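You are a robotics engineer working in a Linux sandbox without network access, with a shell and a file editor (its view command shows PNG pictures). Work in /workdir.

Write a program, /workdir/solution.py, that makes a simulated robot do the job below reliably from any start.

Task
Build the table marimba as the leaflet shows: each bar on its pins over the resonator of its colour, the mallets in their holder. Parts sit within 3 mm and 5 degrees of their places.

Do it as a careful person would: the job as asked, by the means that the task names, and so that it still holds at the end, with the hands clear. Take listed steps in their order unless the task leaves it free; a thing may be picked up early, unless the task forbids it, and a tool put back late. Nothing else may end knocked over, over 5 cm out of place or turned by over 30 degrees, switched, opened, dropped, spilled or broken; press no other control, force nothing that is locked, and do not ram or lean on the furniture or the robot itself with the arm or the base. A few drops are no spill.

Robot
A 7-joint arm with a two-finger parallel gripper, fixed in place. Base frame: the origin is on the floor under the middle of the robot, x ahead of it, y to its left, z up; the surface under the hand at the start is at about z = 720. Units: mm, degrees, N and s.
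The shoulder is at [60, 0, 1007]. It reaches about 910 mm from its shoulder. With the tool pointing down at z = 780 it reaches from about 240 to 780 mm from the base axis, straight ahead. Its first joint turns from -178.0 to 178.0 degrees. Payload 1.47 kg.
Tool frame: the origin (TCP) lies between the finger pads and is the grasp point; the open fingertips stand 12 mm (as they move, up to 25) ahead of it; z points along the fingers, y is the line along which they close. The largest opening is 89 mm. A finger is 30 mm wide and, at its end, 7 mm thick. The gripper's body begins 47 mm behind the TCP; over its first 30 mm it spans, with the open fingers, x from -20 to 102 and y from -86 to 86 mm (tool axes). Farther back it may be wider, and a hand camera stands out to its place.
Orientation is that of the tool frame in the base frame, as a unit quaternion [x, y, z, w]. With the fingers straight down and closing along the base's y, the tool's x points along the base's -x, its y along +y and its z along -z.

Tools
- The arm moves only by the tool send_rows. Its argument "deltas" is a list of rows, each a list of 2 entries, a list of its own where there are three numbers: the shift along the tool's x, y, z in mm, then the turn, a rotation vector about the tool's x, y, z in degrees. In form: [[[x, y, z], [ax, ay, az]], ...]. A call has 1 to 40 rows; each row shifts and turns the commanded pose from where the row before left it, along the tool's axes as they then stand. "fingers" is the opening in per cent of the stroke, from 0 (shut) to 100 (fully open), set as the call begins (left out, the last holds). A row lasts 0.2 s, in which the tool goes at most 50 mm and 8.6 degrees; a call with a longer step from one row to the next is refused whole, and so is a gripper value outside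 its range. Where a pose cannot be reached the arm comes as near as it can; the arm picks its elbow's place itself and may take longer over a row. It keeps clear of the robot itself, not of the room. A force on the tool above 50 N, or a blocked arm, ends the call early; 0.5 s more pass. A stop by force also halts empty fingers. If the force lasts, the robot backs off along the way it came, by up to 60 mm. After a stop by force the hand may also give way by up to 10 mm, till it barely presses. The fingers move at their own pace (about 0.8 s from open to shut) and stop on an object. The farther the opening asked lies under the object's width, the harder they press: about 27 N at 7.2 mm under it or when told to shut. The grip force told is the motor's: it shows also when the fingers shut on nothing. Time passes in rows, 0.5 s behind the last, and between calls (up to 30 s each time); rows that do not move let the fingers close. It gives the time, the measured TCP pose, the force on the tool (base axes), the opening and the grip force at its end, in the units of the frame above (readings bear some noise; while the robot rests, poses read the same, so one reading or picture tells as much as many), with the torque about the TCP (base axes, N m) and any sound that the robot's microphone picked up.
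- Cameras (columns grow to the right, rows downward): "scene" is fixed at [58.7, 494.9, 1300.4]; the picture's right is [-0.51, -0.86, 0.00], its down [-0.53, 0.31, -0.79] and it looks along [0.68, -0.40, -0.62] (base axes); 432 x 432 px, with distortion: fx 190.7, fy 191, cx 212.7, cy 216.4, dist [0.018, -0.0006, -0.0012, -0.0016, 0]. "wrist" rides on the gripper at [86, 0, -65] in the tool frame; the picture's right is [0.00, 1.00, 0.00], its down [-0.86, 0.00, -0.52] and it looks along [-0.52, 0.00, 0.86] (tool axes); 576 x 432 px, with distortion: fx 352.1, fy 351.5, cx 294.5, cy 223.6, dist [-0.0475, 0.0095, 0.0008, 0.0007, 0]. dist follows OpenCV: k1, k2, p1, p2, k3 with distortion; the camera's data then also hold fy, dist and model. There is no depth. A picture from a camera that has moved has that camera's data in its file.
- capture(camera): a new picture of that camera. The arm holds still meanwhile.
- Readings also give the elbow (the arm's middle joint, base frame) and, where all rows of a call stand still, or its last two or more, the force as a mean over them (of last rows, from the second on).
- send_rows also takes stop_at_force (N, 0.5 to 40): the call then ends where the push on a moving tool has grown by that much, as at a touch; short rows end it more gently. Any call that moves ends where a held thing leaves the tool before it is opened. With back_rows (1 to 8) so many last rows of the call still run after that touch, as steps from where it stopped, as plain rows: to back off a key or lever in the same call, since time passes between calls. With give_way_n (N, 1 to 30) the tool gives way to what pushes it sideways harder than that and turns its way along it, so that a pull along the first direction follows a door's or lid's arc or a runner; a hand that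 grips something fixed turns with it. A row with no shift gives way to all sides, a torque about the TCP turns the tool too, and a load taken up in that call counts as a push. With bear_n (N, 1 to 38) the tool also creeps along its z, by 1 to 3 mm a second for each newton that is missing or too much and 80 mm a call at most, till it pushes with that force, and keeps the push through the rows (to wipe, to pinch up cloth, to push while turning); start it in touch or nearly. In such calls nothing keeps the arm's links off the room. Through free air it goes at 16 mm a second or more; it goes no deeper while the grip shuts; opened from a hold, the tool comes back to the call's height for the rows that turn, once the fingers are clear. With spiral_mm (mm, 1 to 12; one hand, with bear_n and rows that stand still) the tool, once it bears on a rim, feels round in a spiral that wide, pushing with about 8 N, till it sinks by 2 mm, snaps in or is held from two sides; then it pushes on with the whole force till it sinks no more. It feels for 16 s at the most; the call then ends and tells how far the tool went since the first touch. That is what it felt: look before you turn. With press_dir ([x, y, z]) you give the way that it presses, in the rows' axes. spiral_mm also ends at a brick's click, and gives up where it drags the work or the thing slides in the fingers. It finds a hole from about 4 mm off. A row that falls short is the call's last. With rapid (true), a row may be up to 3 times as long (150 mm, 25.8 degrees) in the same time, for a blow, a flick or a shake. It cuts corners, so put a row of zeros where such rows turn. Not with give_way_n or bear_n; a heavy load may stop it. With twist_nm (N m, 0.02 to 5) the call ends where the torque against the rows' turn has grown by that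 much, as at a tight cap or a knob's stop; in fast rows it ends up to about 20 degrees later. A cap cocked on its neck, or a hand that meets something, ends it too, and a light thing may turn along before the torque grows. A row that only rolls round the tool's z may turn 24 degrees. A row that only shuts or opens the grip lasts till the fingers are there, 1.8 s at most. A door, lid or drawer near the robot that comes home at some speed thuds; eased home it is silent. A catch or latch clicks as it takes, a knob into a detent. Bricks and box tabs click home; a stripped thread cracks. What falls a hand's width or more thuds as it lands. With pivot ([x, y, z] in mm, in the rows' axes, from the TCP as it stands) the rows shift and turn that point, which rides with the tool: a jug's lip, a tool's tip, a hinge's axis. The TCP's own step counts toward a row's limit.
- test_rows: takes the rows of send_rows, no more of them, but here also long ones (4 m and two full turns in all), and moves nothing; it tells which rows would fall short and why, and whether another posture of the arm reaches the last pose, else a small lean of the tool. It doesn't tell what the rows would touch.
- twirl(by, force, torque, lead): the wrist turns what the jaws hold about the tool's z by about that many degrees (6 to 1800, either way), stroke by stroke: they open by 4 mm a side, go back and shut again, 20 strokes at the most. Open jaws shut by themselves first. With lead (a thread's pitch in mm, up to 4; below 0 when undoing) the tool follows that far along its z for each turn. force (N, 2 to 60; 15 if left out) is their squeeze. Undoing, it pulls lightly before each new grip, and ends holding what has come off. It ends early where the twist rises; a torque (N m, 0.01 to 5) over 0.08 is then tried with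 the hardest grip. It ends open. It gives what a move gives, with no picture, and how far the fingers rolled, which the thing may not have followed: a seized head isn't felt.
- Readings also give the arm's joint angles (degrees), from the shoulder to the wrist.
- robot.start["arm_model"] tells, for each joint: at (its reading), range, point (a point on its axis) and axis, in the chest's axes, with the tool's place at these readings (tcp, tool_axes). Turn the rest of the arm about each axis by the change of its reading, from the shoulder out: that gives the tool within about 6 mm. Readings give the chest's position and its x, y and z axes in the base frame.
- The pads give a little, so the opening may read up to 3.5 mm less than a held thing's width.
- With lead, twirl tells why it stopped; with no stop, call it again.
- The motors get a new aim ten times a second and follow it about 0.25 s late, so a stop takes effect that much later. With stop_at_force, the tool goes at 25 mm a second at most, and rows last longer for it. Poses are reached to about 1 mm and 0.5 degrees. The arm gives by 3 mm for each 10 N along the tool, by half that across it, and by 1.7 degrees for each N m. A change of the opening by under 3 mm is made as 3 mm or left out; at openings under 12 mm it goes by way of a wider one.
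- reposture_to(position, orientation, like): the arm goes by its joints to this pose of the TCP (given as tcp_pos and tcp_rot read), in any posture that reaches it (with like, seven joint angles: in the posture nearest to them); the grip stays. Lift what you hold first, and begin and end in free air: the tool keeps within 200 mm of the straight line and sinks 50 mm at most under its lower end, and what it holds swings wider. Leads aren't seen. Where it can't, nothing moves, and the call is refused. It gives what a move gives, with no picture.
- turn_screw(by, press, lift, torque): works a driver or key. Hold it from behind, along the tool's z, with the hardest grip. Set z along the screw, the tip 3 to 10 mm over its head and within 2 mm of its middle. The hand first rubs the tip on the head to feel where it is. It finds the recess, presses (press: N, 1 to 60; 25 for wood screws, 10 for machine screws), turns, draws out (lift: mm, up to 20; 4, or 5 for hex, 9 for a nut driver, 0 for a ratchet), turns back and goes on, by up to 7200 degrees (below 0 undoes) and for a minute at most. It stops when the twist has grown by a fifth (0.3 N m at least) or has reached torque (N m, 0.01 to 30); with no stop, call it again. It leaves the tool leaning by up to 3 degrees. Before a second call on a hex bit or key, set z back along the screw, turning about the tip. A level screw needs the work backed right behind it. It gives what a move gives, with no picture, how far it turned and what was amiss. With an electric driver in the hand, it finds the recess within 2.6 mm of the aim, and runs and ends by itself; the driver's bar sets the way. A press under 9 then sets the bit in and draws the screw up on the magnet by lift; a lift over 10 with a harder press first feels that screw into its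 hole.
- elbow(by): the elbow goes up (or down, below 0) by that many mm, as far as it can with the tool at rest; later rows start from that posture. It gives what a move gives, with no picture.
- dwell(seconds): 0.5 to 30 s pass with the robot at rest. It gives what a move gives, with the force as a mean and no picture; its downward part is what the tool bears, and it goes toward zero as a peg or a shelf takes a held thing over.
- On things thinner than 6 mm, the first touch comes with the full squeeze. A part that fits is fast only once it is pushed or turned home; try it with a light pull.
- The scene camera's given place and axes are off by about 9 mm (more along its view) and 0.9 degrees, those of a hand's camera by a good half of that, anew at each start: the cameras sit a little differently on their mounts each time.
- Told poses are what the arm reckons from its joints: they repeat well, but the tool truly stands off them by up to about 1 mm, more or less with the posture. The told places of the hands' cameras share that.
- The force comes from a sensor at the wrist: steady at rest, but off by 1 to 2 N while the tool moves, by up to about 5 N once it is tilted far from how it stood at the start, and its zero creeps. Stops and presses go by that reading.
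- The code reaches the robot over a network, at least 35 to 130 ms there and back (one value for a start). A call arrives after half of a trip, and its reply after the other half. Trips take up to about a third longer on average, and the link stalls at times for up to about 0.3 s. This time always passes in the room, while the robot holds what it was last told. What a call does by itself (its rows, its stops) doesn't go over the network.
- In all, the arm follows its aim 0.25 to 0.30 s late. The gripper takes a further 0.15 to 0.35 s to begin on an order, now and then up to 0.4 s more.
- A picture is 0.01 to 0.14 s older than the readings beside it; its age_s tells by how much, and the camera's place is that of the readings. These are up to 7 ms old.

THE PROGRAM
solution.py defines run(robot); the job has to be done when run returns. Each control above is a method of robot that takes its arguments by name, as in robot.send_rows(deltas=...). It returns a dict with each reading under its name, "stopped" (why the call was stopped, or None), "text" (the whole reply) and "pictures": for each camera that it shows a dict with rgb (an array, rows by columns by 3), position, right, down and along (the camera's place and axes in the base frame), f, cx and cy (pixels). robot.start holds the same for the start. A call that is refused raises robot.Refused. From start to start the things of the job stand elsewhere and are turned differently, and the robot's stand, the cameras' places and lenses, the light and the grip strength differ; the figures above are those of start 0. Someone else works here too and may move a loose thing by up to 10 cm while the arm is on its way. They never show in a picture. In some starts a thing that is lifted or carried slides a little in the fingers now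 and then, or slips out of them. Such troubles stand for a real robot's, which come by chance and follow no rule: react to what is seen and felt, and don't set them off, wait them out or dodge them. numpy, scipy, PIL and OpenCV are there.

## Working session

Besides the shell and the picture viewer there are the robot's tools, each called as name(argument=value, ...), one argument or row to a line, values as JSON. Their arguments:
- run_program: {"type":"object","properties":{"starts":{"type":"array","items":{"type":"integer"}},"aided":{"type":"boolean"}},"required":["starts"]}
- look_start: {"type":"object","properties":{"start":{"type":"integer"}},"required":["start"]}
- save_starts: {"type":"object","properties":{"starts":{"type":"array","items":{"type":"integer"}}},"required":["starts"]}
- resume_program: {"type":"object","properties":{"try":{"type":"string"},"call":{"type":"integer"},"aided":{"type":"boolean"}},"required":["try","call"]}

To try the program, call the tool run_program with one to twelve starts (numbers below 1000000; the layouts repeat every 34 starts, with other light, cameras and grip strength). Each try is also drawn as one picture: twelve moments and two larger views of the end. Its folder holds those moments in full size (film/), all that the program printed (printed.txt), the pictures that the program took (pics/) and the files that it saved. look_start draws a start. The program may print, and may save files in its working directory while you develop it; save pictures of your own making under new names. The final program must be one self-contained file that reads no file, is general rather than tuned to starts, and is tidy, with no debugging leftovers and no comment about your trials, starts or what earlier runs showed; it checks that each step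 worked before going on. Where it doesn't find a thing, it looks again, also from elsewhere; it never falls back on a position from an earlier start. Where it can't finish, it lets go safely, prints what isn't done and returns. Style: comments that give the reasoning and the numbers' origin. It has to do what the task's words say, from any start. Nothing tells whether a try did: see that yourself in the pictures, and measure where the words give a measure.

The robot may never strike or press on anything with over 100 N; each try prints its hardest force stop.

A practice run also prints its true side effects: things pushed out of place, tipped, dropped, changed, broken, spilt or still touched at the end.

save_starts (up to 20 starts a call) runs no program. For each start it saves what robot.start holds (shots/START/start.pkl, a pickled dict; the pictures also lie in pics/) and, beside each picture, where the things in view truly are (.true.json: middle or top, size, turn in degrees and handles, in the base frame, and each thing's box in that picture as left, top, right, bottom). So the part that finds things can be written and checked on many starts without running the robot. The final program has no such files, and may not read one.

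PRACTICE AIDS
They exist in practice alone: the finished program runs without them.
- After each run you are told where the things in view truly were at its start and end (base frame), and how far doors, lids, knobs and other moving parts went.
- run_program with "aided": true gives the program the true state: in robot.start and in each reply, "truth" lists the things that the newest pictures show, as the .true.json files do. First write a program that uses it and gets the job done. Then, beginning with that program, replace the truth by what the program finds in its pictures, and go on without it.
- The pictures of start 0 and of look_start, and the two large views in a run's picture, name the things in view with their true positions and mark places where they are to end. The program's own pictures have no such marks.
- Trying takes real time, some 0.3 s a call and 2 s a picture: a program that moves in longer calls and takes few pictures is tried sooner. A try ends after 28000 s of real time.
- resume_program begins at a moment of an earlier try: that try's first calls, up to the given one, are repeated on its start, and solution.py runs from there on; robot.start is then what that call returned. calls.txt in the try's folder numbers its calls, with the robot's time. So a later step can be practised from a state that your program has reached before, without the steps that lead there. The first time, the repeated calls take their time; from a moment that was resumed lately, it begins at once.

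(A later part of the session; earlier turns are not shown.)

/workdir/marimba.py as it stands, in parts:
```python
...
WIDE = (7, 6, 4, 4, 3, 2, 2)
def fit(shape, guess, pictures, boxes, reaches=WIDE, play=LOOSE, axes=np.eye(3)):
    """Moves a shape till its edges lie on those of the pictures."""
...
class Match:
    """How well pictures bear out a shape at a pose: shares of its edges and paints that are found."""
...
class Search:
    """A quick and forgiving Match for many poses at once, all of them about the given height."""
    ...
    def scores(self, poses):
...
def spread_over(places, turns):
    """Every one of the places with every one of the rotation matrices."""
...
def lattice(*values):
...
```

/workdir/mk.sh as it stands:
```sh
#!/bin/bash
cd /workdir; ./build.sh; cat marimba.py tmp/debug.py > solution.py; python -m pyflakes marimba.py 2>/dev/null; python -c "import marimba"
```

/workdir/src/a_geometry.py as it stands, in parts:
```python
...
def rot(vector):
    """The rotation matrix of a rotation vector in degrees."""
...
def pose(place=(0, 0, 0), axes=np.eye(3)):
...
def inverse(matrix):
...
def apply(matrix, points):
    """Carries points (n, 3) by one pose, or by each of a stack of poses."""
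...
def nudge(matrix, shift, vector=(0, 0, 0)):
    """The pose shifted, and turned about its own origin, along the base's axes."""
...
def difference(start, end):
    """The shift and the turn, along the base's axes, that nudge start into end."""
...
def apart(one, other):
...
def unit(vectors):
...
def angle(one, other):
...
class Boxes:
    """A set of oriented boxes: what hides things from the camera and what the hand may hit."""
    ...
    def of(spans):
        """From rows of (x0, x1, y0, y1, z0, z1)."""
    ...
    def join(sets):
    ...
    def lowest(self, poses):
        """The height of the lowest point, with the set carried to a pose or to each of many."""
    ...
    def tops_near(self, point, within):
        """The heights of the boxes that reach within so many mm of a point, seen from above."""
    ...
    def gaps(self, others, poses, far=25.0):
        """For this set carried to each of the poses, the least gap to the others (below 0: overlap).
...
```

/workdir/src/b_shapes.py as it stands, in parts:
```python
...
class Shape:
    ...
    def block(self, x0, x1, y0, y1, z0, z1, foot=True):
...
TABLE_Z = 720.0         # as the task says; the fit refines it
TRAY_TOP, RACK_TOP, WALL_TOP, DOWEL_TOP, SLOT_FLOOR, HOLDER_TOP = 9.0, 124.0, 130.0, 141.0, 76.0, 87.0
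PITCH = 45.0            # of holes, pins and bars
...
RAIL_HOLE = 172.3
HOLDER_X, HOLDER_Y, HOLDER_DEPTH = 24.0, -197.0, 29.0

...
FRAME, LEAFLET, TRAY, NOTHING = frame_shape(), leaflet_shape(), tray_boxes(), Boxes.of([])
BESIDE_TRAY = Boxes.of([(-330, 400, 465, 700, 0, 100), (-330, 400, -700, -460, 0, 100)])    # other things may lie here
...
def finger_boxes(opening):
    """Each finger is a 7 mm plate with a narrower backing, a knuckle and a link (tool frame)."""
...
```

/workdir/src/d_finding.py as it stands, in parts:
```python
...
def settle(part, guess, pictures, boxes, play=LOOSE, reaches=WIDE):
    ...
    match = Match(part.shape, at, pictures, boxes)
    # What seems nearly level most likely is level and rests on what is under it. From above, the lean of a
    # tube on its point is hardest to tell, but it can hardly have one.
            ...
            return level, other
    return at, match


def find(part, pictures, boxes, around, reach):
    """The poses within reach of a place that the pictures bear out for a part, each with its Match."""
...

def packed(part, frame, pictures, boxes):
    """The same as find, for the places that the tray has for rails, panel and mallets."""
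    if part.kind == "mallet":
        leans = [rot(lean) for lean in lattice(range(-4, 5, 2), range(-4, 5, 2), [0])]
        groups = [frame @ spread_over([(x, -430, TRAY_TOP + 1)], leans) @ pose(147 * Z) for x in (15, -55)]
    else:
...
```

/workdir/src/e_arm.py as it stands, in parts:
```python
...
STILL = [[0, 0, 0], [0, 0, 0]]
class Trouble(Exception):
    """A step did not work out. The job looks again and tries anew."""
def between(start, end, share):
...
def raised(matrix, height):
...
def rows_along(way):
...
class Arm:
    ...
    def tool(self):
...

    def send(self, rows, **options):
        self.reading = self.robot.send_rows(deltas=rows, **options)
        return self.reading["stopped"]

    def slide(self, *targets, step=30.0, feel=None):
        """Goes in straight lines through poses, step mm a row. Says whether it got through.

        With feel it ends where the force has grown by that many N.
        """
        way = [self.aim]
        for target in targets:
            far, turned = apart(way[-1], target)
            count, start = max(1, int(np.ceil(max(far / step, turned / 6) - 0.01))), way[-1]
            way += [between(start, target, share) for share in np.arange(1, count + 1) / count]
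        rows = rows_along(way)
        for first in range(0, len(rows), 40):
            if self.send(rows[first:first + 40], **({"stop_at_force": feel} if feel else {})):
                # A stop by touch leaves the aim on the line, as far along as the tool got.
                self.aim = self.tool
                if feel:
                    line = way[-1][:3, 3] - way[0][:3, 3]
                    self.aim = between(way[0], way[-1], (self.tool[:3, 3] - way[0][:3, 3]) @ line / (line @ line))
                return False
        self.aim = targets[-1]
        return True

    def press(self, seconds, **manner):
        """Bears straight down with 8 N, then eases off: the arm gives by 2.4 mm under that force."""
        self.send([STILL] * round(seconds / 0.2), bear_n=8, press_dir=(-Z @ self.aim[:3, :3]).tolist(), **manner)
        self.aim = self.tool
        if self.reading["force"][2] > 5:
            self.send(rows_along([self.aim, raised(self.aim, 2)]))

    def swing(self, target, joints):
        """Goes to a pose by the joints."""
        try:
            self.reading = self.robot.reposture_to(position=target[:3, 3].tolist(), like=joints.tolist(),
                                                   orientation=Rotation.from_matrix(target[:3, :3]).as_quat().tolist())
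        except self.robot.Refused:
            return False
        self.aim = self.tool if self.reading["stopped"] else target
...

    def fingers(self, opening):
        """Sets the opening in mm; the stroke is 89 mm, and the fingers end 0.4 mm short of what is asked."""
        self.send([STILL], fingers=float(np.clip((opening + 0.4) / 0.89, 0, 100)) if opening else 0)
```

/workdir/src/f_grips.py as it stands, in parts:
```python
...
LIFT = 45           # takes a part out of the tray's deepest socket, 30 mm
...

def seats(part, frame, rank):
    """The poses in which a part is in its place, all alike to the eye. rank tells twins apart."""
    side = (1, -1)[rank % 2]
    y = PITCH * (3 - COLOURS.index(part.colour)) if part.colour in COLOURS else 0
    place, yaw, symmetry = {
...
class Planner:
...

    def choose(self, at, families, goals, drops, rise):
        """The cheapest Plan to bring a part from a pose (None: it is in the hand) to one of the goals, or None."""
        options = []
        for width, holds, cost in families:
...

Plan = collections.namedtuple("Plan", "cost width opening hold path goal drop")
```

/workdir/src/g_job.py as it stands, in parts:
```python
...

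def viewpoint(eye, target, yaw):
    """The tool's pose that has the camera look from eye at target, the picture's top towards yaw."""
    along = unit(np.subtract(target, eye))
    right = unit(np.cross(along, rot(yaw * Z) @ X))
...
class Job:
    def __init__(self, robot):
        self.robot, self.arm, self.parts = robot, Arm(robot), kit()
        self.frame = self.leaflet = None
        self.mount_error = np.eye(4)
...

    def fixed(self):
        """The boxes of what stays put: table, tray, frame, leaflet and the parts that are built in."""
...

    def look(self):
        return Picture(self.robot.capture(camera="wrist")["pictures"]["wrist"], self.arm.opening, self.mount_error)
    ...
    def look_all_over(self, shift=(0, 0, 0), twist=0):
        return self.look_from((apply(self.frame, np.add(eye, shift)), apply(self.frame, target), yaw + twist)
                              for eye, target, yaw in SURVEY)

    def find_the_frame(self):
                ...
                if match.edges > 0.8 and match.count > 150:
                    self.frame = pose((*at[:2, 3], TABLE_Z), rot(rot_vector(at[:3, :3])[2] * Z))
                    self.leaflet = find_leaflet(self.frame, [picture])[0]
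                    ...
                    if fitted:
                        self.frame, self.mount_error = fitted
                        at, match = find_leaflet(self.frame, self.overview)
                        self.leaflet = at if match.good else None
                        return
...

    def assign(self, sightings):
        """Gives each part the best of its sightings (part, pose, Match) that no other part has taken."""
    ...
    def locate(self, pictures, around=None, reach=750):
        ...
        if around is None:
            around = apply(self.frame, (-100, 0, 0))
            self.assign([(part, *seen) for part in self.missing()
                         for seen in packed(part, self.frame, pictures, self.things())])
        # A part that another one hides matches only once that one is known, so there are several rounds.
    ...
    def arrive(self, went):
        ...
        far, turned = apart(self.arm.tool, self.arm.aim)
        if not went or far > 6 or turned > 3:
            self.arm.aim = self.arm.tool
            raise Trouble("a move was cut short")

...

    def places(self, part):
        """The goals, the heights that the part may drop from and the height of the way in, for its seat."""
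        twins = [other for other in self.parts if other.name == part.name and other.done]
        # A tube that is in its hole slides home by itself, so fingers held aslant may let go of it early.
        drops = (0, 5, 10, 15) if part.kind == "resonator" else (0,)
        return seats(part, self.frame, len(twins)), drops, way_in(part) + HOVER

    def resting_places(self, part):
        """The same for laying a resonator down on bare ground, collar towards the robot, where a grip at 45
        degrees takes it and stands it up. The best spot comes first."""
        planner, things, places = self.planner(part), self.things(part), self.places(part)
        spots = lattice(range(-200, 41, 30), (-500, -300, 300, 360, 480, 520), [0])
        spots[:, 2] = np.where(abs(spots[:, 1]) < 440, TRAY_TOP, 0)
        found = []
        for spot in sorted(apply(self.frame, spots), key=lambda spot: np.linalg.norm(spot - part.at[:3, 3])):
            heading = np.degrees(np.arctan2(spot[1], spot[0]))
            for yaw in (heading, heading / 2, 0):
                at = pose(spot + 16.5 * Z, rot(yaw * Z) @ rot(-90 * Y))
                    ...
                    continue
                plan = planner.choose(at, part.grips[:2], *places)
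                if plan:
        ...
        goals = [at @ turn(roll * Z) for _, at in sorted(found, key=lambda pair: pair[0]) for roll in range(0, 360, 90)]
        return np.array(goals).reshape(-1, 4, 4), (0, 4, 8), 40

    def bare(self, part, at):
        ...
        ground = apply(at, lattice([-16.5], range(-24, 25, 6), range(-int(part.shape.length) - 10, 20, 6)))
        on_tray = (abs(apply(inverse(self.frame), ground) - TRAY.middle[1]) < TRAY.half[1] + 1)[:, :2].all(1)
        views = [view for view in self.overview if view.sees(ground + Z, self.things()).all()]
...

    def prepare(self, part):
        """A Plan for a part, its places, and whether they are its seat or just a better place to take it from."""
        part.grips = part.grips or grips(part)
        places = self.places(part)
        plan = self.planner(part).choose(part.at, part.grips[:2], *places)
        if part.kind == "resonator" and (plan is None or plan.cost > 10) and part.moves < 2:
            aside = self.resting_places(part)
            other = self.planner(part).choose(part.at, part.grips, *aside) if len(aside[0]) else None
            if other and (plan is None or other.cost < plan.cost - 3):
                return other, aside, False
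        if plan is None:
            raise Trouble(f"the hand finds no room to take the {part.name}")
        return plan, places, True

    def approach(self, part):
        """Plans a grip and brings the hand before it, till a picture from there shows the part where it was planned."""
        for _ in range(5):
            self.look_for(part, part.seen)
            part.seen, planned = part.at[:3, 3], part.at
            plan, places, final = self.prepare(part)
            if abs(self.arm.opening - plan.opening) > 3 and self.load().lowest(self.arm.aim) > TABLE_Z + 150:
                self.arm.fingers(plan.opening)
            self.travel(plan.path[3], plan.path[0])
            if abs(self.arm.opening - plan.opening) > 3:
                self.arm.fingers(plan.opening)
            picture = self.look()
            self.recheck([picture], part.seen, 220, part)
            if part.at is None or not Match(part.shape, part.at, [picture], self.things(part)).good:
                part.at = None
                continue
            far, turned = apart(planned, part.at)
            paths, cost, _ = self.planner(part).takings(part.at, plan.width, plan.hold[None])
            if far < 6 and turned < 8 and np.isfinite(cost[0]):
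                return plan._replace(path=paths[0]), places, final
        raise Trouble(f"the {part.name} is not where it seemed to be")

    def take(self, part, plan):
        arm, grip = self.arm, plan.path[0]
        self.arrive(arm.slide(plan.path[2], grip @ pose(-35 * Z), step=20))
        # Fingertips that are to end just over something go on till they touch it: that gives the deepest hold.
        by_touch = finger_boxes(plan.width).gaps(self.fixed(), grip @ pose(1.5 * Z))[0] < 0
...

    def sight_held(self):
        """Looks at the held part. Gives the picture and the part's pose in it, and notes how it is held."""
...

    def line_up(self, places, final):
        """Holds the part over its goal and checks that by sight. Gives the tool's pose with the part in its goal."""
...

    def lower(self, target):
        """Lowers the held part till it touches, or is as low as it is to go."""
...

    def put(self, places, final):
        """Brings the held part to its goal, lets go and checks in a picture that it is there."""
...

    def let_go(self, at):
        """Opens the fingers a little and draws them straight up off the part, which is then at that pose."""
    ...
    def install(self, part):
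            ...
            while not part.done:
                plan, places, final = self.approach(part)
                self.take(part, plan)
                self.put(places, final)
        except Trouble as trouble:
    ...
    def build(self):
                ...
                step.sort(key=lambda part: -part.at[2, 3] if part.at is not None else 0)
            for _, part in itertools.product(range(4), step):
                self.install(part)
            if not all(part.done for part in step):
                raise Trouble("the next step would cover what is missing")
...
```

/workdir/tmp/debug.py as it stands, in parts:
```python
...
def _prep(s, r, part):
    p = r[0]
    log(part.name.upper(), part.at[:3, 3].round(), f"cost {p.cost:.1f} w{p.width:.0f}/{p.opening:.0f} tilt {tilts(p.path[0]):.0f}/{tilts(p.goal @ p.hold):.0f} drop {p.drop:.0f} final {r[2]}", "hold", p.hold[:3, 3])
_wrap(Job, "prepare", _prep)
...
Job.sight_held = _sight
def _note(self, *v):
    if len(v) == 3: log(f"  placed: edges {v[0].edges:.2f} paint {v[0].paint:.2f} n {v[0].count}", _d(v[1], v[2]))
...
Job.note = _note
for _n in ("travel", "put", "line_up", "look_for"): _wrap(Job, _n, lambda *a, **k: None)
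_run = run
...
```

View /workdir/tmp/o.png

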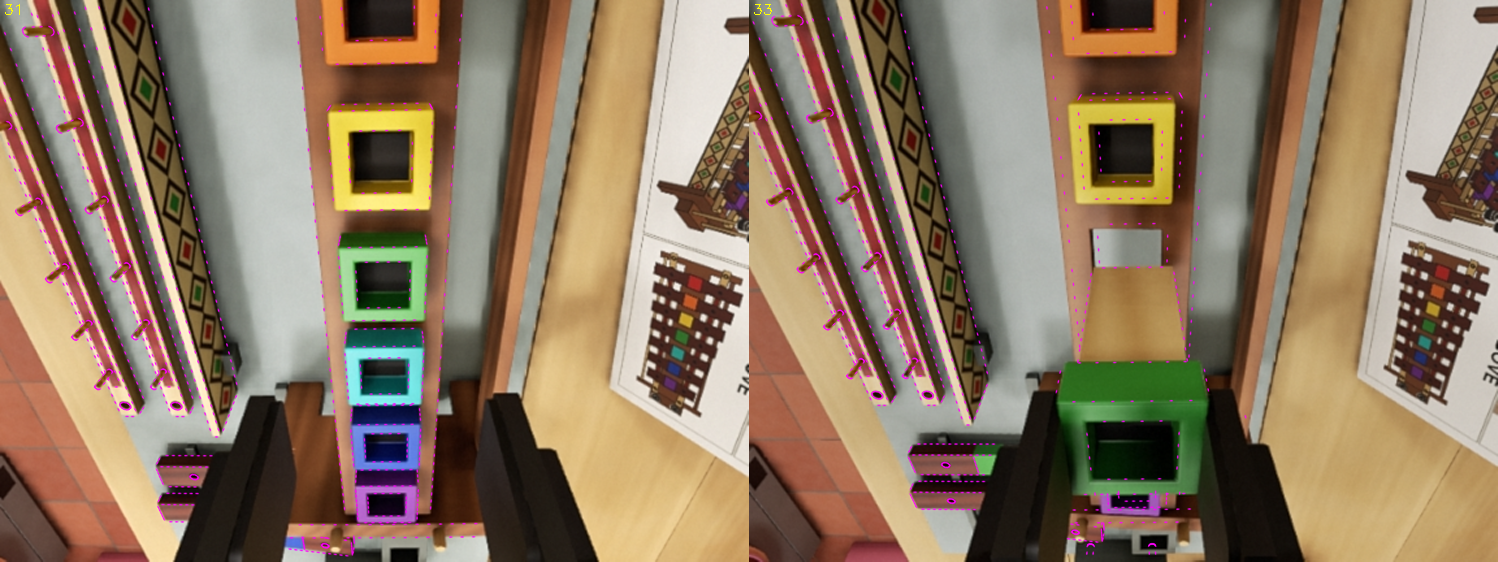

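```bash
cd /workdir && export OMP_NUM_THREADS=1 OPENBLAS_NUM_THREADS=1 && python - <<'E'
import sys; sys.path.insert(0,'tmp')
from ed import *
sub('src/b_shapes.py',"24.0, -197.0, 29.0","24.0, -197.0, 30.0")
d='src/d_finding.py'
block(d,'''    # What seems nearly level most likely is level''','''    return at, match


def find(''','''    # What seems nearly level most likely is level, and rests on what is under it. From above, the lean of a
    # tube on its point is hardest to tell, but it can hardly have one. A mallet does lean in its hole.
    axis = abs(at[2, :3]).argmax()
    up = at[:3, axis] * np.sign(at[2, axis])
    leans = part.kind == "mallet"
    if angle(up, Z) < (18 if axis == 2 and part.kind in ("resonator", "mallet") else 3):
        level = at if leans else nudge(at, 0 * Z, angle(up, Z) * unit(np.cross(up, Z)))
        steps = boxes.tops_near(at[:3, 3], part.shape.length / 2) - part.shape.boxes.lowest(level)
        step = min(steps, key=abs, default=9)
        rests = abs(step) < (4.4 if leans else 2.5)
        level = fit(part.shape, nudge(level, rests * step * Z), pictures, boxes, WIDE[3:],
                    (*play[:2], 0.03 if rests else play[2], *[2 if leans else 0.02] * 2, 10))
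        other = Match(part.shape, level, pictures, boxes)
        if other.edges > match.edges - 0.1:
            return level, other
''')
sub(d,'''def packed(part, frame, pictures, boxes):''','''def leanings(upright):
    """The poses of a mallet in a hole: 1.8 mm of play over 30 mm let it lean by 3.5 degrees."""
    leans = [rot(lean) for lean in lattice(np.arange(-3.6, 4, 0.9), np.arange(-3.6, 4, 0.9), [0])]
    return upright @ spread_over([-132 * Z], leans) @ pose(132 * Z)


def packed(part, frame, pictures, boxes):''')
block(d,'''        leans = [rot(lean) for lean in lattice(range(-4, 5, 2)''','''    else:''','''        groups = [leanings(frame @ pose((x, -430, TRAY_TOP + 147))) for x in (15, -55)]
''')
f='src/f_grips.py'
block(f,'def seats(part, frame, rank):','    y = PITCH','''def seats(part, frame, side):
    """The poses in which a part is in its place, all alike to the eye. Of twins, side 1 is the farther one."""
''')
sub(f,'''Plan = collections.namedtuple("Plan", "cost width opening hold path goal drop")''','''Plan = collections.namedtuple("Plan", "cost width opening hold path goal drop")
# Where a part may go, the heights it may drop from, the height of the way in, and whether that is its seat.
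Places = collections.namedtuple("Places", "goals drops rise final")''')
sub(f,'''    def choose(self, at, families, goals, drops, rise):
        """The cheapest Plan to bring a part from a pose (None: it is in the hand) to one of the goals, or None."""
        options = []''','''    def choose(self, at, families, places):
        """The cheapest Plan to bring a part from a pose (None: it is in the hand) to one of its Places, or None."""
        options, (goals, drops, rise, _) = [], places''')
e='src/e_arm.py'
block(e,'    def send(self, rows, **options):','    def swing(','''    def send(self, rows, **options):
        try:
            self.reading = self.robot.send_rows(deltas=rows, **options)
        except self.robot.Refused as refusal:
            raise Trouble(f"a move was refused: {refusal}") from refusal
        return self.reading["stopped"]

    def slide(self, *targets, step=30.0, feel=None):
        """Goes in straight lines through poses, step mm a row. Says whether it got through.

        With feel it ends where the force has grown by that many N.
        """
        way = [self.aim]
        for target in targets:
            far, turned = apart(way[-1], target)
            count, start = max(1, int(np.ceil(max(far / step, turned / 6) - 0.01))), way[-1]
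            way += [between(start, target, share) for share in np.arange(1, count + 1) / count]
        rows = rows_along(way)
        for first in range(0, len(rows), 40):
            if self.send(rows[first:first + 40], **({"stop_at_force": feel} if feel else {})):
                self.aim = self.tool
                if feel:        # a touch leaves the aim on the line, as far along as the tool got
                    line = way[-1][:3, 3] - way[0][:3, 3]
                    self.aim = between(way[0], way[-1], (self.tool[:3, 3] - way[0][:3, 3]) @ line / (line @ line))
                return False
        self.aim = targets[-1]
        return True

    def press(self, seconds, **manner):
        """Bears straight down with 8 N, then eases off: the arm gives by 2.4 mm under that force."""
        stopped = self.send([STILL] * round(seconds / 0.2), bear_n=8, press_dir=(-Z @ self.aim[:3, :3]).tolist(), **manner)
        if not stopped:
            self.send(rows_along([self.aim, raised(self.aim, 2)]))
        self.aim = self.tool

    def draw_up(self, height):
        """Rises slowly and gives way sideways, so that a part leaves a close hole without jamming in it."""
        count = int(np.clip(height / 3, 1, 40))
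        self.send(rows_along([raised(self.aim, up) for up in np.linspace(0, height, count + 1)]), give_way_n=2)
        self.aim = self.tool

''')
sub(e,'''    def fingers(self, opening):
        """Sets the opening in mm; the stroke is 89 mm, and the fingers end 0.4 mm short of what is asked."""
''','''    def close_gently(self):
        """Shuts the fingers and lets the hand centre itself on a part that cannot come to meet it."""
        self.send([STILL] * 9, fingers=0, give_way_n=1.5)
        self.aim = self.tool

    def fingers(self, opening):
        """Sets the opening in mm; the stroke is 89 mm, and the fingers end 0.4 mm short of what is asked."""
''')
g='src/g_job.py'
sub(g,"self.frame = self.leaflet = None","self.frame = self.tray = self.leaflet = None")
block(g,'    def fixed(self):','    def look(self):','''    def surroundings(self):
        """The boxes of table, tray and leaflet. Till they are found, all up to 200 mm over the table counts."""
        if self.tray is None:
            return Boxes.of([(150, 1200, -700, 700, 0, TABLE_Z + 200)])
        return Boxes.join([TRAY.at(self.tray)] + ([] if self.leaflet is None else [LEAFLET.boxes.at(self.leaflet)]))

    def boxes_of(self, done, without=None):
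        return Boxes.join(part.shape.boxes.at(part.at) for part in self.parts
                          if part.at is not None and part.done == done and part is not without)

    def fixed(self, without=None):
        """The boxes of what stays put: the surroundings, the frame and the parts that are built in."""
        frame = NOTHING if self.frame is None else FRAME.boxes.at(self.frame)
        return Boxes.join([self.surroundings(), frame, self.boxes_of(True, without)])

    def things(self, without=None):
        return Boxes.join([self.fixed(without), self.boxes_of(False, without)])

    def planner(self, part):
        return Planner(self.arm, self.fixed(part), self.boxes_of(False, part), BESIDE_TRAY.at(self.tray))

''')
sub(g,'''        return self.look_from((apply(self.frame, np.add(eye, shift)), apply(self.frame, target), yaw + twist)
                              for eye, target, yaw in SURVEY)''','''        return self.look_from((apply(self.tray, np.add(eye, shift)), apply(self.tray, target), yaw + twist)
                              for eye, target, yaw in SURVEY)''')
sub(g,"self.frame = pose((*at[:2, 3], TABLE_Z)","self.frame = self.tray = pose((*at[:2, 3], TABLE_Z)")
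sub(g,'''                        self.frame, self.mount_error = fitted
''','''                        self.frame, self.mount_error = fitted
                        self.tray = self.frame
''')
sub(g,'''    def assign(self, sightings):''','''    def track_frame(self, pictures):
        """Measures the frame anew, as it has some play in the tray; what is built in goes with it.

        Says whether the pictures show it. Seen together with a part it shares their errors, and these drop out.
        """
        boxes = Boxes.join([self.surroundings(), self.boxes_of(True), self.boxes_of(False), self.load().at(self.arm.tool)])
        fits = [fit(FRAME, self.frame, pictures, boxes, reaches, (play, play, 0.5, 0.03, 0.03, play / 12))
                for reaches, play in ((WIDE[2:], 1), ((14, 10) + WIDE, 5))]
        near, far = (Match(FRAME, at, pictures, boxes).edges for at in fits)
        if max(near, far) < 0.5:
            return False
        shift, vector = difference(self.frame, fits[int(far > near + 0.05)])
        self.shift_frame(nudge(self.frame, shift * (1, 1, 0), vector * Z))
        return True

    def shift_frame(self, to):
        for part in self.parts:
            if part.done:
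                part.at = to @ inverse(self.frame) @ part.at
        self.frame = to

    def assign(self, sightings):''')
sub(g,"around = apply(self.frame, (-100, 0, 0))","around = apply(self.tray, (-100, 0, 0))")
sub(g,"packed(part, self.frame, pictures","packed(part, self.tray, pictures")
sub(g,'''        if not went or far > 6 or turned > 3:
            self.arm.aim = self.arm.tool
            raise''','''        if far > 2 or turned > 1:       # more than the arm's usual error: it has been told something else
            self.arm.aim = self.arm.tool
        if not went or far > 6 or turned > 3:
            raise''')
block(g,'    def places(self, part):','    def resting_places','''    def places(self, part):
        """The Places of a part's seat. Of twins, the first takes the farther seat unless it is at the nearer one."""
        def nearness(other):
            return apply(inverse(self.frame), other.at[:3, 3])[0] if other.at is not None else 0

        taken = [other for other in self.parts if other.name == part.name and other.done and other is not part]
        side = -np.sign(nearness(taken[0])) if taken else 1
        if not taken and part.at is not None and apart(part.at, seats(part, self.frame, -1)[0])[0] < 15:
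            side = -1
        # A tube that is in its hole slides home by itself, so fingers held aslant may let go of it early.
        drops = (0, 5, 10, 15) if part.kind == "resonator" else (0,)
        return Places(seats(part, self.frame, side), drops, way_in(part) + HOVER, True)

    def seat_near(self, part, at):
        return min(self.places(part).goals, key=lambda goal: sum(apart(goal, at)))

''')
sub(g,"for spot in sorted(apply(self.frame, spots)","for spot in sorted(apply(self.tray, spots)")
sub(g,"plan = planner.choose(at, part.grips[:2], *places)","plan = planner.choose(at, part.grips[:2], places)")
sub(g,"return np.array(goals).reshape(-1, 4, 4), (0, 4, 8), 40","return Places(np.array(goals).reshape(-1, 4, 4), (0, 4, 8), 40, False)")
sub(g,"(abs(apply(inverse(self.frame), ground)","(abs(apply(inverse(self.tray), ground)")
block(g,'    def prepare(self, part):','    def sight_held','''    def prepare(self, part):
        """A Plan for a part and its Places: its seat, or just a better place to take it from."""
        part.grips = part.grips or grips(part)
        places = self.places(part)
        plan = self.planner(part).choose(part.at, part.grips[:2], places)
        if part.kind == "resonator" and (plan is None or plan.cost > 10) and part.moves < 2:
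            aside = self.resting_places(part)
            other = self.planner(part).choose(part.at, part.grips, aside) if len(aside.goals) else None
            if other and (plan is None or other.cost < plan.cost - 3):
                return other, aside
        if plan is None:
            raise Trouble(f"the hand finds no room to take the {part.name}")
        return plan, places

    def approach(self, part):
        """Plans a grip and brings the hand before it, till a picture from there shows the part where it was planned."""
        for _ in range(5):
            self.look_for(part, part.seen)
            part.seen, planned = part.at[:3, 3], part.at
            plan, places = self.prepare(part)
            if abs(self.arm.opening - plan.opening) > 3 and self.load().lowest(self.arm.aim) > TABLE_Z + 150:
                self.arm.fingers(plan.opening)
            self.travel(plan.path[3], plan.path[0])
            if abs(self.arm.opening - plan.opening) > 3:
                self.arm.fingers(plan.opening)
            picture = self.look()
            self.recheck([picture], part.seen, 220, part)
            if part.at is None or not Match(part.shape, part.at, [picture], self.things(part)).good:
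                part.at = None
                continue
            far, turned = apart(planned, part.at)
            paths, cost, _ = self.planner(part).takings(part.at, plan.width, plan.hold[None])
            if far < 6 and turned < 8 and np.isfinite(cost[0]):
                return plan._replace(path=paths[0]), places
        raise Trouble(f"the {part.name} is not where it seemed to be")

    def take(self, part, plan):
        arm, grip = self.arm, plan.path[0]
        self.arrive(arm.slide(plan.path[2], grip @ pose(-35 * Z), step=20))
        # Fingertips that are to end just over something go on till they touch it: that gives the deepest hold.
        by_touch = finger_boxes(plan.width).gaps(self.fixed(), grip @ pose(1.5 * Z))[0] < 0
        if not arm.slide(grip @ pose(2 * by_touch * Z), step=4, feel=5):
            if apply(inverse(grip), arm.tool[:3, 3])[2] < -2:
                arm.slide(plan.path[3], step=15)
                part.at = None
                raise Trouble(f"the fingers met something on their way to the {part.name}")
        # The frame is light: a part that jams in it would drag it along.
        in_frame = part.shape.boxes.gaps(Boxes.join([FRAME.boxes.at(self.frame), self.boxes_of(True)]), part.at)[0] < -2
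        arm.close_gently() if in_frame else arm.fingers(0)
        # The pads give by up to 3.5 mm.
        if not plan.width - 4.5 < arm.opening < plan.width + 2.5:
            arm.fingers(plan.opening)
            arm.slide(plan.path[3], step=15)
            part.at = None
            raise Trouble(f"the fingers did not close on the {part.name} as they should")
        self.held, self.plan = part, plan._replace(hold=inverse(part.at) @ arm.tool)
        part.origin, part.at = part.at, None
        if in_frame:
            arm.draw_up(way_in(part) + 5)
        start = arm.aim
        self.arrive(arm.slide(raised(start, 6), raised(start, 16), raised(start, LIFT), step=12))

''')
block(g,'    def line_up(self','    def lower(self','''    def line_up(self, places):
        """Holds the part over its goal and checks that by sight. Gives the tool's pose with the part in its goal."""
        part = self.held
        for _ in range(6):
            before = self.plan
            self.travel(raised(before.goal, places.rise) @ before.hold, before.goal @ before.hold)
            picture, seen = self.sight_held()
            self.arrive(True)
            far, turned = apart(before.hold, self.plan.hold)
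            if far > 3 or turned > 3:       # it has slid: the fingers may need other room now
                plan = self.planner(part).choose(None, [(before.width, self.plan.hold[None], np.zeros(1))], places)
                if plan is None:
                    raise Trouble(f"the {part.name} has slid too far in the fingers")
                self.plan = self.plan._replace(goal=plan.goal, drop=plan.drop)
                continue
            if places.final:
                self.track_frame([picture])
                self.plan = self.plan._replace(goal=self.seat_near(part, self.plan.goal))
            target = self.plan.goal @ self.plan.hold
            # The tool comes to rest about half a millimetre farther out than it is told.
            return nudge(target, -0.5 * unit(target[:3, 3] * (1, 1, 0)))
        raise Trouble(f"the {part.name} keeps sliding in the fingers")

''')
block(g,'    def put(self','    def let_go','''    def put(self, places):
        """Brings the held part to its goal, lets go and checks in a picture that it is there."""
        part, arm = self.held, self.arm
        for attempt in range(4):
            target = self.line_up(places)
            self.lower(target)
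            if not places.final or self.work_in(target, attempt > 0):
                break
            arm.draw_up(target[2, 3] + places.rise - arm.tool[2, 3])
            self.arrive(True)
        else:
            raise Trouble(f"the {part.name} does not go in")
        self.let_go(self.plan.goal)
        picture = self.look()
        if not places.final:
            part.moves += 1
            return self.recheck([picture], part.seen, 150, part)
        self.track_frame([picture])
        part.done = self.sits(part, [picture]) or self.sits(part, self.look_at_frame())
        if not part.done:
            part.at = None
            raise Trouble(f"the {part.name} did not stay in its place")

    def sits(self, part, pictures):
        """Whether pictures show a part in its seat. It is sought at the seat's height: depth is hard to see."""
        seat, things, leans = self.seat_near(part, part.at), self.things(part), part.kind == "mallet"
        guess = seat
        if leans and pictures:
            guess = leanings(seat)[Search(part.shape, pictures, things, seat[2, 3]).scores(leanings(seat)).argmax()]
        if not pictures:
            return False
        at = fit(part.shape, guess, pictures, things, WIDE, (2, 2, 0.1, *[1 if leans else 0.1] * 2, 2))
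        match = Match(part.shape, at, pictures, things, within=1.5)
        # No part has more than 2 mm of play, where it meets what takes it.
        miss = np.linalg.norm(apply(at, part.shape.ends) - apply(seat, part.shape.ends), axis=1).max()
        if match.edges > 0.65 and miss < 3:
            part.at = at
        return match.edges > 0.65 and miss < 3

    def look_at_frame(self):
        pictures = self.look_from((apply(self.frame, eye), apply(self.frame, target), yaw) for eye, target, yaw in INSPECTION)
        if pictures:
            self.track_frame(pictures)
        return pictures

''')
sub(g,'''

def viewpoint(''','''# The same for checking the work: from both ends and from the front.
INSPECTION = [((-60, 200, 400), (0, 50, 130), 60), ((-150, 0, 400), (0, 0, 130), 0), ((-60, -250, 420), (0, -90, 130), -60)]


def viewpoint(''')
sub(g,'''                plan, places, final = self.approach(part)
                self.take(part, plan)
                self.put(places, final)''','''                plan, places = self.approach(part)
                self.take(part, plan)
                self.put(places)''')
sub(g,'''            for _, part in itertools.product(range(4), step):
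                self.install(part)
''','''            for _ in range(4):
                for part in step:
                    self.install(part)
                pictures = self.look_at_frame()
                for part in step:
                    if part.done and not self.sits(part, pictures):
                        print(f"{part.name}: it has left its place")
                        part.done, part.at = False, None
                if all(part.done for part in step):
                    break
''')
t='tmp/debug.py'
sub(t,'''final {r[2]}"''','''final {r[1].final}"''')
block(t,'def _note(self','for _n in','''_tf = Job.track_frame
def _track(self, pictures):
    f = self.frame; r = _tf(self, pictures)
    if not r or apart(f, self.frame)[0] > 1.2: log("  FRAME", r, _d(f, self.frame)[[0, 1, 5]], "total", _d(self.tray, self.frame)[[0, 1, 5]])
    return r
Job.track_frame = _track
def _sits(s, r, part, pictures):
    seat = s.seat_near(part, part.at); m = Match(part.shape, part.at, pictures, s.things(part), within=1.5)
    log("  sits" if r else "  NOT SITTING", part.name, len(pictures), f"edges {m.edges:.2f} n {m.count}", _d(seat, part.at))
_wrap(Job, "sits", _sits)
''')
E
./mk.sh; cat > tmp/lg.sh <<'E'
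#!/bin/bash
# brief log: only what is unusual
for r in "$@"; do for d in /workdir/runs/$r*; do echo "== $(basename $d) $(tail -1 $d/log.txt)"
sed 's/  */ /g' $d/log.txt | awk '/ cost /{cur=$0; shown=0; if ($0 ~ /final False/ || $0 !~ /drop 0/ || $0 !~ /cost [0-5]\./) {sub(/ hold.*/,""); print; shown=1}; next} /PRESS|NOT |! (put|take|approach|find)|FRAME|stop:|text:|swing|Error|missing \[.+\]/{ if(!shown && cur!=""){c=cur; sub(/ hold.*/,"",c); print c; shown=1}; print}' | cut -c1-${W:-125} | head -${N:-40}; done; done
E
chmod +x tmp/lg.sh
```

```text
(no output)
```

run_program(
  starts=[20,25,3],
)

```text
start 20: the program ran to its end; ended at 425 s after 244 calls; force stops 0; side effects: none; picture: runs/013_start20/film.png
truly, at the start (base frame, mm): red resonator middle [640.0, 310.0, 781.0], turned -90.0 degrees; red marimba bar middle [493.0, -300.0, 742.0], turned -90.0 degrees; orange resonator middle [640.0, -245.0, 777.0], turned -90.0 degrees; orange marimba bar middle [516.0, 245.0, 742.0], turned -80.0 degrees; yellow resonator middle [698.0, 438.0, 773.0], turned -164.0 degrees; yellow marimba bar middle [509.0, 327.0, 742.0], turned -84.0 degrees; green resonator middle [677.0, -365.0, 769.0], turned 1.0 degrees; green marimba bar middle [493.0, -245.0, 742.0], turned -90.0 degrees; teal resonator middle [700.0, 288.0, 765.0], turned 177.0 degrees; teal marimba bar middle [478.0, 472.0, 736.0], turned 155.0 degrees; blue resonator middle [693.0, -286.0, 761.0], turned 133.0 degrees; blue marimba bar middle [527.0, -348.0, 742.0], turned 89.0 degrees; purple resonator middle [640.0, 365.0, 757.0], turned -90.0 degrees; purple marimba bar middle [378.0, 331.0, 726.0], turned -179.0 degrees; inlaid front panel middle [501.0, 10.0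, 753.0], turned -90.0 degrees; pin rail middle [457.0, 10.0, 745.0], turned -90.0 degrees
truly, at the end (base frame, mm): red resonator middle [626.0, 150.0, 805.0], turned -90.0 degrees; red marimba bar middle [493.0, -300.0, 742.0], turned -90.0 degrees; orange resonator middle [625.0, 105.0, 809.0], turned 0.0 degrees; orange marimba bar middle [516.0, 245.0, 742.0], turned -80.0 degrees; yellow resonator middle [625.0, 61.0, 813.0], turned -90.0 degrees; yellow marimba bar middle [509.0, 327.0, 742.0], turned -84.0 degrees; green resonator middle [625.0, 16.0, 817.0], turned 180.0 degrees; green marimba bar middle [493.0, -245.0, 742.0], turned -90.0 degrees; teal resonator middle [625.0, -29.0, 821.0], turned 89.0 degrees; teal marimba bar middle [479.0, 472.0, 736.0], turned 155.0 degrees; blue resonator middle [625.0, -74.0, 825.0], turned 89.0 degrees; blue marimba bar middle [527.0, -348.0, 742.0], turned 89.0 degrees; purple resonator middle [624.0, -120.0, 829.0], turned -180.0 degrees; purple marimba bar middle [378.0, 331.0, 726.0], turned -179.0 degrees; inlaid front panel middle [556.0, 18.0, 804.0], turned -91.0 degrees; pin rail middle [457.0, 10.0, 745.0], turned -90.0 degrees
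panel: the panel did not stay in its place
panel: the hand finds no room to take the panel
panel: the hand finds no room to take the panel
panel: the hand finds no room to take the panel
Stopped: the next step would cover what is missing
Not done: panel, rail, rail, red bar, orange bar, yellow bar, green bar, teal bar, blue bar, purple bar, mallet, mallet

start 25: the program ran to its end; ended at 642 s after 408 calls; force stops 0; side effects: none; picture: runs/013_start25/film.png
truly, at the start (base frame, mm): red resonator middle [590.0, 310.0, 781.0], turned -90.0 degrees; red marimba bar middle [443.0, -300.0, 742.0], turned -90.0 degrees; orange resonator middle [590.0, -245.0, 777.0], turned -90.0 degrees; orange marimba bar middle [443.0, 255.0, 742.0], turned -90.0 degrees; yellow resonator middle [654.0, 393.0, 773.0], turned 148.0 degrees; yellow marimba bar middle [491.0, 494.0, 726.0], turned -94.0 degrees; green resonator middle [590.0, -355.0, 769.0], turned -90.0 degrees; green marimba bar middle [443.0, -245.0, 742.0], turned -90.0 degrees; teal resonator middle [683.0, 315.0, 765.0], turned -41.0 degrees; teal marimba bar middle [381.0, 462.0, 734.0], turned -5.0 degrees; blue resonator middle [653.0, -266.0, 761.0], turned -156.0 degrees; blue marimba bar middle [372.0, -386.0, 735.0], turned 65.0 degrees; purple resonator middle [590.0, 365.0, 757.0], turned -90.0 degrees; purple marimba bar middle [445.0, 339.0, 742.0], turned -120.0 degrees; inlaid front panel middle [451.0, 10.0, 753.0], turned -90.0 degrees; pin rail middle [407.0, 10.0, 745.0], turned -90.0 degrees
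truly, at the end (base frame, mm): red marimba bar middle [574.0, 151.0, 870.0], turned -90.0 degrees; orange marimba bar middle [573.0, 106.0, 870.0], turned -90.0 degrees; yellow marimba bar middle [574.0, 61.0, 870.0], turned -90.0 degrees; green resonator middle [574.0, 15.0, 817.0], turned 90.0 degrees; green marimba bar middle [573.0, 16.0, 870.0], turned -89.0 degrees; teal resonator middle [574.0, -30.0, 821.0], turned -180.0 degrees; teal marimba bar middle [573.0, -30.0, 870.0], turned -90.0 degrees; blue resonator middle [574.0, -76.0, 825.0], turned -90.0 degrees; blue marimba bar middle [574.0, -73.0, 870.0], turned 90.0 degrees; purple resonator middle [574.0, -120.0, 829.0], turned 90.0 degrees; purple marimba bar middle [575.0, -119.0, 870.0], turned -90.0 degrees; inlaid front panel middle [508.0, 15.0, 820.0], turned -90.0 degrees; pin rail middle [534.0, 15.0, 866.0], turned 93.0 degrees; marimba mallet middle [602.0, -185.0, 856.0], turned -15.0 degrees; pin rail middle [614.0, 15.0, 866.0], turned -93.0 degrees; marimba mallet middle [554.0, -182.0, 856.0], turned 2.0 degrees
The marimba is built.

start 3: the program ran to its end; ended at 533 s after 315 calls; force stops 0; side effects: none; picture: runs/013_start3/film.png
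truly, at the start (base frame, mm): red resonator middle [627.0, 314.0, 742.0], turned 38.0 degrees; red marimba bar middle [393.0, -300.0, 742.0], turned -90.0 degrees; orange resonator middle [606.0, -340.0, 777.0], turned -161.0 degrees; orange marimba bar middle [393.0, 255.0, 742.0], turned -90.0 degrees; yellow resonator middle [597.0, 505.0, 734.0], turned 160.0 degrees; yellow marimba bar middle [492.0, 464.0, 734.0], turned 5.0 degrees; green resonator middle [540.0, -355.0, 769.0], turned -90.0 degrees; green marimba bar middle [393.0, -245.0, 742.0], turned -90.0 degrees; teal resonator middle [604.0, 235.0, 765.0], turned 89.0 degrees; teal marimba bar middle [381.0, 467.0, 732.0], turned 97.0 degrees; blue resonator middle [540.0, -300.0, 761.0], turned -90.0 degrees; blue marimba bar middle [433.0, -369.0, 742.0], turned 83.0 degrees; purple resonator middle [629.0, 387.0, 757.0], turned 83.0 degrees; purple marimba bar middle [393.0, 310.0, 742.0], turned -90.0 degrees; inlaid front panel middle [401.0, 10.0, 753.0], turned -90.0 degrees; pin rail middle [357.0, 10.0, 745.0], turned -90.0 degrees
truly, at the end (base frame, mm): red resonator middle [349.0, 579.0, 734.0], turned -32.0 degrees; red marimba bar middle [393.0, -300.0, 742.0], turned -90.0 degrees; orange resonator middle [524.0, 105.0, 809.0], turned -89.0 degrees; orange marimba bar middle [393.0, 255.0, 742.0], turned -90.0 degrees; yellow resonator middle [524.0, 60.0, 813.0], turned 90.0 degrees; yellow marimba bar middle [492.0, 465.0, 734.0], turned 5.0 degrees; green resonator middle [524.0, 16.0, 817.0], turned 0.0 degrees; green marimba bar middle [393.0, -245.0, 742.0], turned -90.0 degrees; teal resonator middle [524.0, -29.0, 821.0], turned -90.0 degrees; teal marimba bar middle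 [381.0, 468.0, 732.0], turned 97.0 degrees; blue resonator middle [524.0, -74.0, 825.0], turned -180.0 degrees; blue marimba bar middle [433.0, -369.0, 742.0], turned 83.0 degrees; purple resonator middle [524.0, -119.0, 829.0], turned 0.0 degrees; purple marimba bar middle [393.0, 310.0, 742.0], turned -90.0 degrees; inlaid front panel middle [401.0, 10.0, 753.0], turned -90.0 degrees; pin rail middle [357.0, 10.0, 745.0], turned -90.0 degrees
yellow resonator: the fingers did not close on the yellow resonator as they should
red resonator: there is no free way
yellow resonator: the yellow resonator slipped out of the fingers
red resonator: there is no free way
red resonator: there is no free way
red resonator: there is no free way
Stopped: the next step would cover what is missing
Not done: red resonator, panel, rail, rail, red bar, orange bar, yellow bar, green bar, teal bar, blue bar, purple bar, mallet, mallet
```

```bash
cd /workdir && tmp/lg.sh 013; sed 's/  */ /g' runs/013_start20/log.txt | grep -A14 -m1 PANEL | sed 's/ q \[.*//' | cut -c1-130;  grep "sits mallet" runs/013_start25/log.txt
```

```text
== 013_start20 [425] cpu 67 pictures 69
[182] TEAL RESONATOR [701. 288. 803.] cost 1.8 w32/46 tilt 1/0 drop 0 final True
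[214] PRESS {'give_way_n': 2} [624.2 -32.3 875.2] F [0.6, -0.2, 5.0]
[218] BLUE RESONATOR [ 692. -287. 795.] cost 1.7 w32/46 tilt 0/0 drop 0 final True
[248] PRESS {'give_way_n': 2} [623.7 -75.1 875.7] F [0.1, -1.0, 4.0]
[291] PANEL [501. 9. 754.] cost 0.7 w6/20 tilt 0/0 drop 0 final True
[310] FRAME True [-0.73 2.64 -0. ] total [-2. 3.21 -0.09]
[319] NOT SITTING panel 1 edges 0.44 n 60 [-0.37 -0.72 0. 0. -0. -0.02]
[328] FRAME True [ 0.92 -3.54 -0.02] total [-0.7 0.42 -0.09]
[328] NOT SITTING panel 3 edges 0.61 n 159 [-1.29 2.8 0. 0. -0. -0. ]
[328] ! put the panel did not stay in its place
[346] located; missing ['panel']
[368] located; missing ['panel']
[395] ! approach the hand finds no room to take the panel
[408] ! approach the hand finds no room to take the panel
[417] ! approach the hand finds no room to take the panel
== 013_start25 [642] cpu 78 pictures 86
[28] RED RESONATOR [589. 310. 835.] cost 2.2 w32/46 tilt 0/0 drop 0 final True
[75] FRAME False [0. 0. 0.] total [0. 0. 0.]
[86] FRAME False [0. 0. 0.] total [0. 0. 0.]
[86] ORANGE RESONATOR [ 589. -245. 827.] cost 2.1 w32/46 tilt 0/0 drop 0 final True
[104] FRAME False [0. 0. 0.] total [0. 0. 0.]
[115] FRAME False [0. 0. 0.] total [0. 0. 0.]
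[115] YELLOW RESONATOR [652. 392. 819.] cost 2.3 w32/46 tilt 0/0 drop 0 final True
[136] FRAME False [0. 0. 0.] total [0. 0. 0.]
[146] FRAME False [0. 0. 0.] total [0. 0. 0.]
[146] GREEN RESONATOR [ 589. -355. 811.] cost 2.0 w32/46 tilt 0/0 drop 0 final True
[166] FRAME False [0. 0. 0.] total [0. 0. 0.]
[176] FRAME False [0. 0. 0.] total [0. 0. 0.]
[176] TEAL RESONATOR [682. 315. 803.] cost 1.8 w32/46 tilt 0/0 drop 0 final True
[197] FRAME False [0. 0. 0.] total [0. 0. 0.]
[207] FRAME False [0. 0. 0.] total [0. 0. 0.]
[207] BLUE RESONATOR [ 652. -266. 795.] cost 1.8 w32/46 tilt 0/0 drop 0 final True
[235] FRAME False [0. 0. 0.] total [0. 0. 0.]
[244] FRAME False [0. 0. 0.] total [0. 0. 0.]
[244] PURPLE RESONATOR [589. 365. 787.] cost 1.7 w32/46 tilt 0/0 drop 0 final True
[267] FRAME False [0. 0. 0.] total [0. 0. 0.]
[275] FRAME False [0. 0. 0.] total [0. 0. 0.]
[286] PANEL [450. 10. 754.] cost 0.7 w6/20 tilt 0/0 drop 0 final True
[304] FRAME False [0. 0. 0.] total [-0.14 -0.18 0.07]
[312] FRAME False [0. 0. 0.] total [-0.14 -0.18 0.07]
[322] RAIL [364. 10. 737.] cost 2.4 w14/28 tilt 0/0 drop 0 final True
[341] FRAME False [0. 0. 0.] total [-0.31 -0.24 0.13]
[348] FRAME False [0. 0. 0.] total [-0.31 -0.24 0.13]
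[348] RAIL [406. 10. 737.] cost 1.8 w14/28 tilt 0/0 drop 0 final True
[367] FRAME False [0. 0. 0.] total [-0.31 -0.24 0.13]
[375] FRAME False [0. 0. 0.] total [-0.31 -0.24 0.13]
[385] RED BAR [ 442. -300. 742.] cost 1.6 w28/42 tilt 0/0 drop 0 final True
[404] FRAME False [0. 0. 0.] total [-0.42 -0.17 0.16]
[411] FRAME False [0. 0. 0.] total [-0.42 -0.17 0.16]
[411] ORANGE BAR [442. 255. 743.] cost 1.9 w28/42 tilt 0/0 drop 0 final True
[428] FRAME False [0. 0. 0.] total [-0.42 -0.17 0.16]
[436] FRAME False [0. 0. 0.] total [-0.42 -0.17 0.16]
[436] YELLOW BAR [490. 494. 727.] cost 2.6 w28/42 tilt 0/0 drop 0 final True
[454] FRAME False [0. 0. 0.] total [-0.42 -0.17 0.16]
[462] FRAME False [0. 0. 0.] total [-0.42 -0.17 0.16]
[462] GREEN BAR [ 442. -245. 742.] cost 1.9 w28/42 tilt 0/0 drop 0 final True
== 013_start3 [532] cpu 57 pictures 50
[142] BLUE RESONATOR [ 538. -301. 794.] cost 1.7 w32/46 tilt 0/0 drop 0 final True
[171] PRESS {'give_way_n': 2} [523.4 -76. 876.5] F [0.5, -1.5, 4.4]
[171] NOT IN [ 1.7 -1.02 4.45 -0.61 0.74 -0.19]
[217] YELLOW RESONATOR [612. 544. 743.] cost 2.1 w26/40 tilt 13/0 drop 0 final False
[232] ! take the fingers did not close on the yellow resonator as they should
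[232] RED RESONATOR [657. 272. 742.] cost 1.2 w26/40 tilt 0/0 drop 0 final False
[242] located; missing ['yellow resonator']
[265] located; missing ['yellow resonator']
[265] RED RESONATOR [324. 533. 736.] cost 7.1 w32/46 tilt 40/50 drop 0 final True
[274] located; missing ['yellow resonator']
[283] swing False None [ 39. 24. 0. 81. -39. 107. -52.] [ 45. 19. 31. 102. 139. -28. -136.]
[283] swing False None [ 42. -10. 0. 90. 0. 80. -94.] [ 45. 19. 31. 102. 139. -28. -136.]
[284] swing False None [ 39. 24. 0. 73. -40. 114. -57.] [ 38. 18. 39. 94. 145. -36. -145.]
[284] swing False None [ 39. -10. 0. 90. 0. 80. -101.] [ 38. 18. 39. 94. 145. -36. -145.]
[286] swing False None [ 40. 29. 0. 53. -46. 126. -68.] [ 38. 19. 41. 79. 150. -49. -153.]
[286] swing False None [ 39. -10. 0. 90. 0. 80. -111.] [ 38. 19. 41. 79. 150. -49. -153.]
[286] ! put there is no free way
[286] swing False None [ 26. 5. 35. 131. -38. 6. 37.] [ 38. 19. 41. 79. 150. -49. -153.]
[286] swing False None [ 32. -10. 0. 90. 0. 80. -59.] [ 38. 19. 41. 79. 150. -49. -153.]
[286] swing False None [ 28. -2. 35. 129. -10. 12. 14.] [ 38. 19. 41. 79. 150. -49. -153.]
[286] swing False None [ 33. -10. 0. 90. 0. 80. -70.] [ 38. 19. 41. 79. 150. -49. -153.]
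[286] swing False None [ 64. -7. 0. 121. -8. 26. 12.] [ 38. 19. 41. 79. 150. -49. -153.]
[286] swing False None [ 51. -10. 0. 90. 0. 80. -71.] [ 38. 19. 41. 79. 150. -49. -153.]
[324] YELLOW RESONATOR [609. 632. 740.] cost 2.5 w26/40 tilt 15/10 drop 0 final False
[343] stop: stopped in row 5: the held thing left the tool; the commanded pose is now the measured one F [0.8, 0.7, -0.4] T [
[343] ! put the yellow resonator slipped out of the fingers
[343] RED RESONATOR [324. 533. 736.] cost 7.1 w32/46 tilt 40/50 drop 0 final True
[350] located; missing ['yellow resonator']
[359] swing False None [ 39. 24. 0. 81. -39. 107. -52.] [ 45. 19. 31. 102. 138. -28. -135.]
[359] swing False None [ 42. -10. 0. 90. 0. 80. -94.] [ 45. 19. 31. 102. 138. -28. -135.]
[360] swing False None [ 39. 24. 0. 73. -40. 114. -57.] [ 42. 18. 35. 93. 147. -36. -146.]
[360] swing False None [ 40. -10. 0. 90. 0. 80. -102.] [ 42. 18. 35. 93. 147. -36. -146.]
[362] swing False None [ 40. 29. 0. 53. -46. 125. -67.] [ 38. 20. 41. 79. 150. -50. -153.]
[362] swing False None [ 39. -10. 0. 90. 0. 80. -110.] [ 38. 20. 41. 79. 150. -50. -153.]
[362] ! put there is no free way
[362] swing False None [ 26. 6. 35. 131. -39. 6. 38.] [ 38. 20. 41. 79. 150. -50. -153.]
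[362] swing False None [ 32. -10. 0. 90. 0. 80. -58.] [ 38. 20. 41. 79. 150. -50. -153.]
[362] swing False None [ 28. -2. 35. 129. -11. 13. 15.] [ 38. 20. 41. 79. 150. -50. -153.]
[362] swing False None [ 33. -10. 0. 90. 0. 80. -69.] [ 38. 20. 41. 79. 150. -50. -153.]
[362] swing False None [ 64. -6. 0. 121. -9. 26. 13.] [ 38. 20. 41. 79. 150. -50. -153.]
[291] PANEL [501. 9. 754.] cost 0.7 w6/20 tilt 0/0 drop 0 final True hold [ 0. 0. 25.03]
[300] pic 34 lag [-0.38 -0.11 -0.65 0.02 0.33 -0.13]
[300] approach: moved [ 0.48 -0.25 -0. 0. 0. -0. ]
[307] took: width 6.0 24.8 F [0.1, -0.3, -0.3]
[310] pic 35 lag [ 0.63 0.47 0.1 0.02 -0. -0.03]
[310] held: change [ 0. 0.23 -0.05 0.03 0.03 0.11] edges 0.82 paint 1.00 n 18
[310] FRAME True [-0.73 2.64 -0. ] total [-2. 3.21 -0.09]
[316] lowered [-0.01 -0.04 -3.58 0.68 0.01 -0.36] F [1.1, 0.1, 2.1] T [0.41, -0.03, -0.24]
[319] pic 36 lag [-0.05 0.15 -0.25 -0.02 -0.05 0.03]
[319] NOT SITTING panel 1 edges 0.44 n 60 [-0.37 -0.72 0. 0. -0. -0.02]
[322] pic 37 lag [ 0.22 0.11 -0.78 -0. -0.19 0.07]
[325] pic 38 lag [-0.18 0.34 0.08 -0.05 0.09 0.21]
[328] pic 39 lag [ 0.82 0.13 0.38 0.25 -0.04 0.1 ]
[328] FRAME True [ 0.92 -3.54 -0.02] total [-0.7 0.42 -0.09]
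[328] NOT SITTING panel 3 edges 0.61 n 159 [-1.29 2.8 0. 0. -0. -0. ]
[607]   sits mallet 1 edges 0.91 n 41 [ 5.59 -3.59 -0.16  1.18  2.3   0.55]
[634]   sits mallet 1 edges 0.87 n 41 [ 6.45  1.34 -0.14 -0.77  2.85  0.37]
[642]   sits mallet 3 edges 0.89 n 84 [ 6.02 -4.37 -0.18  1.76  2.02 -0.13]
[642]   sits mallet 3 edges 0.88 n 70 [ 7.12  0.98 -0.28 -0.21  3.05 -0.19]
```

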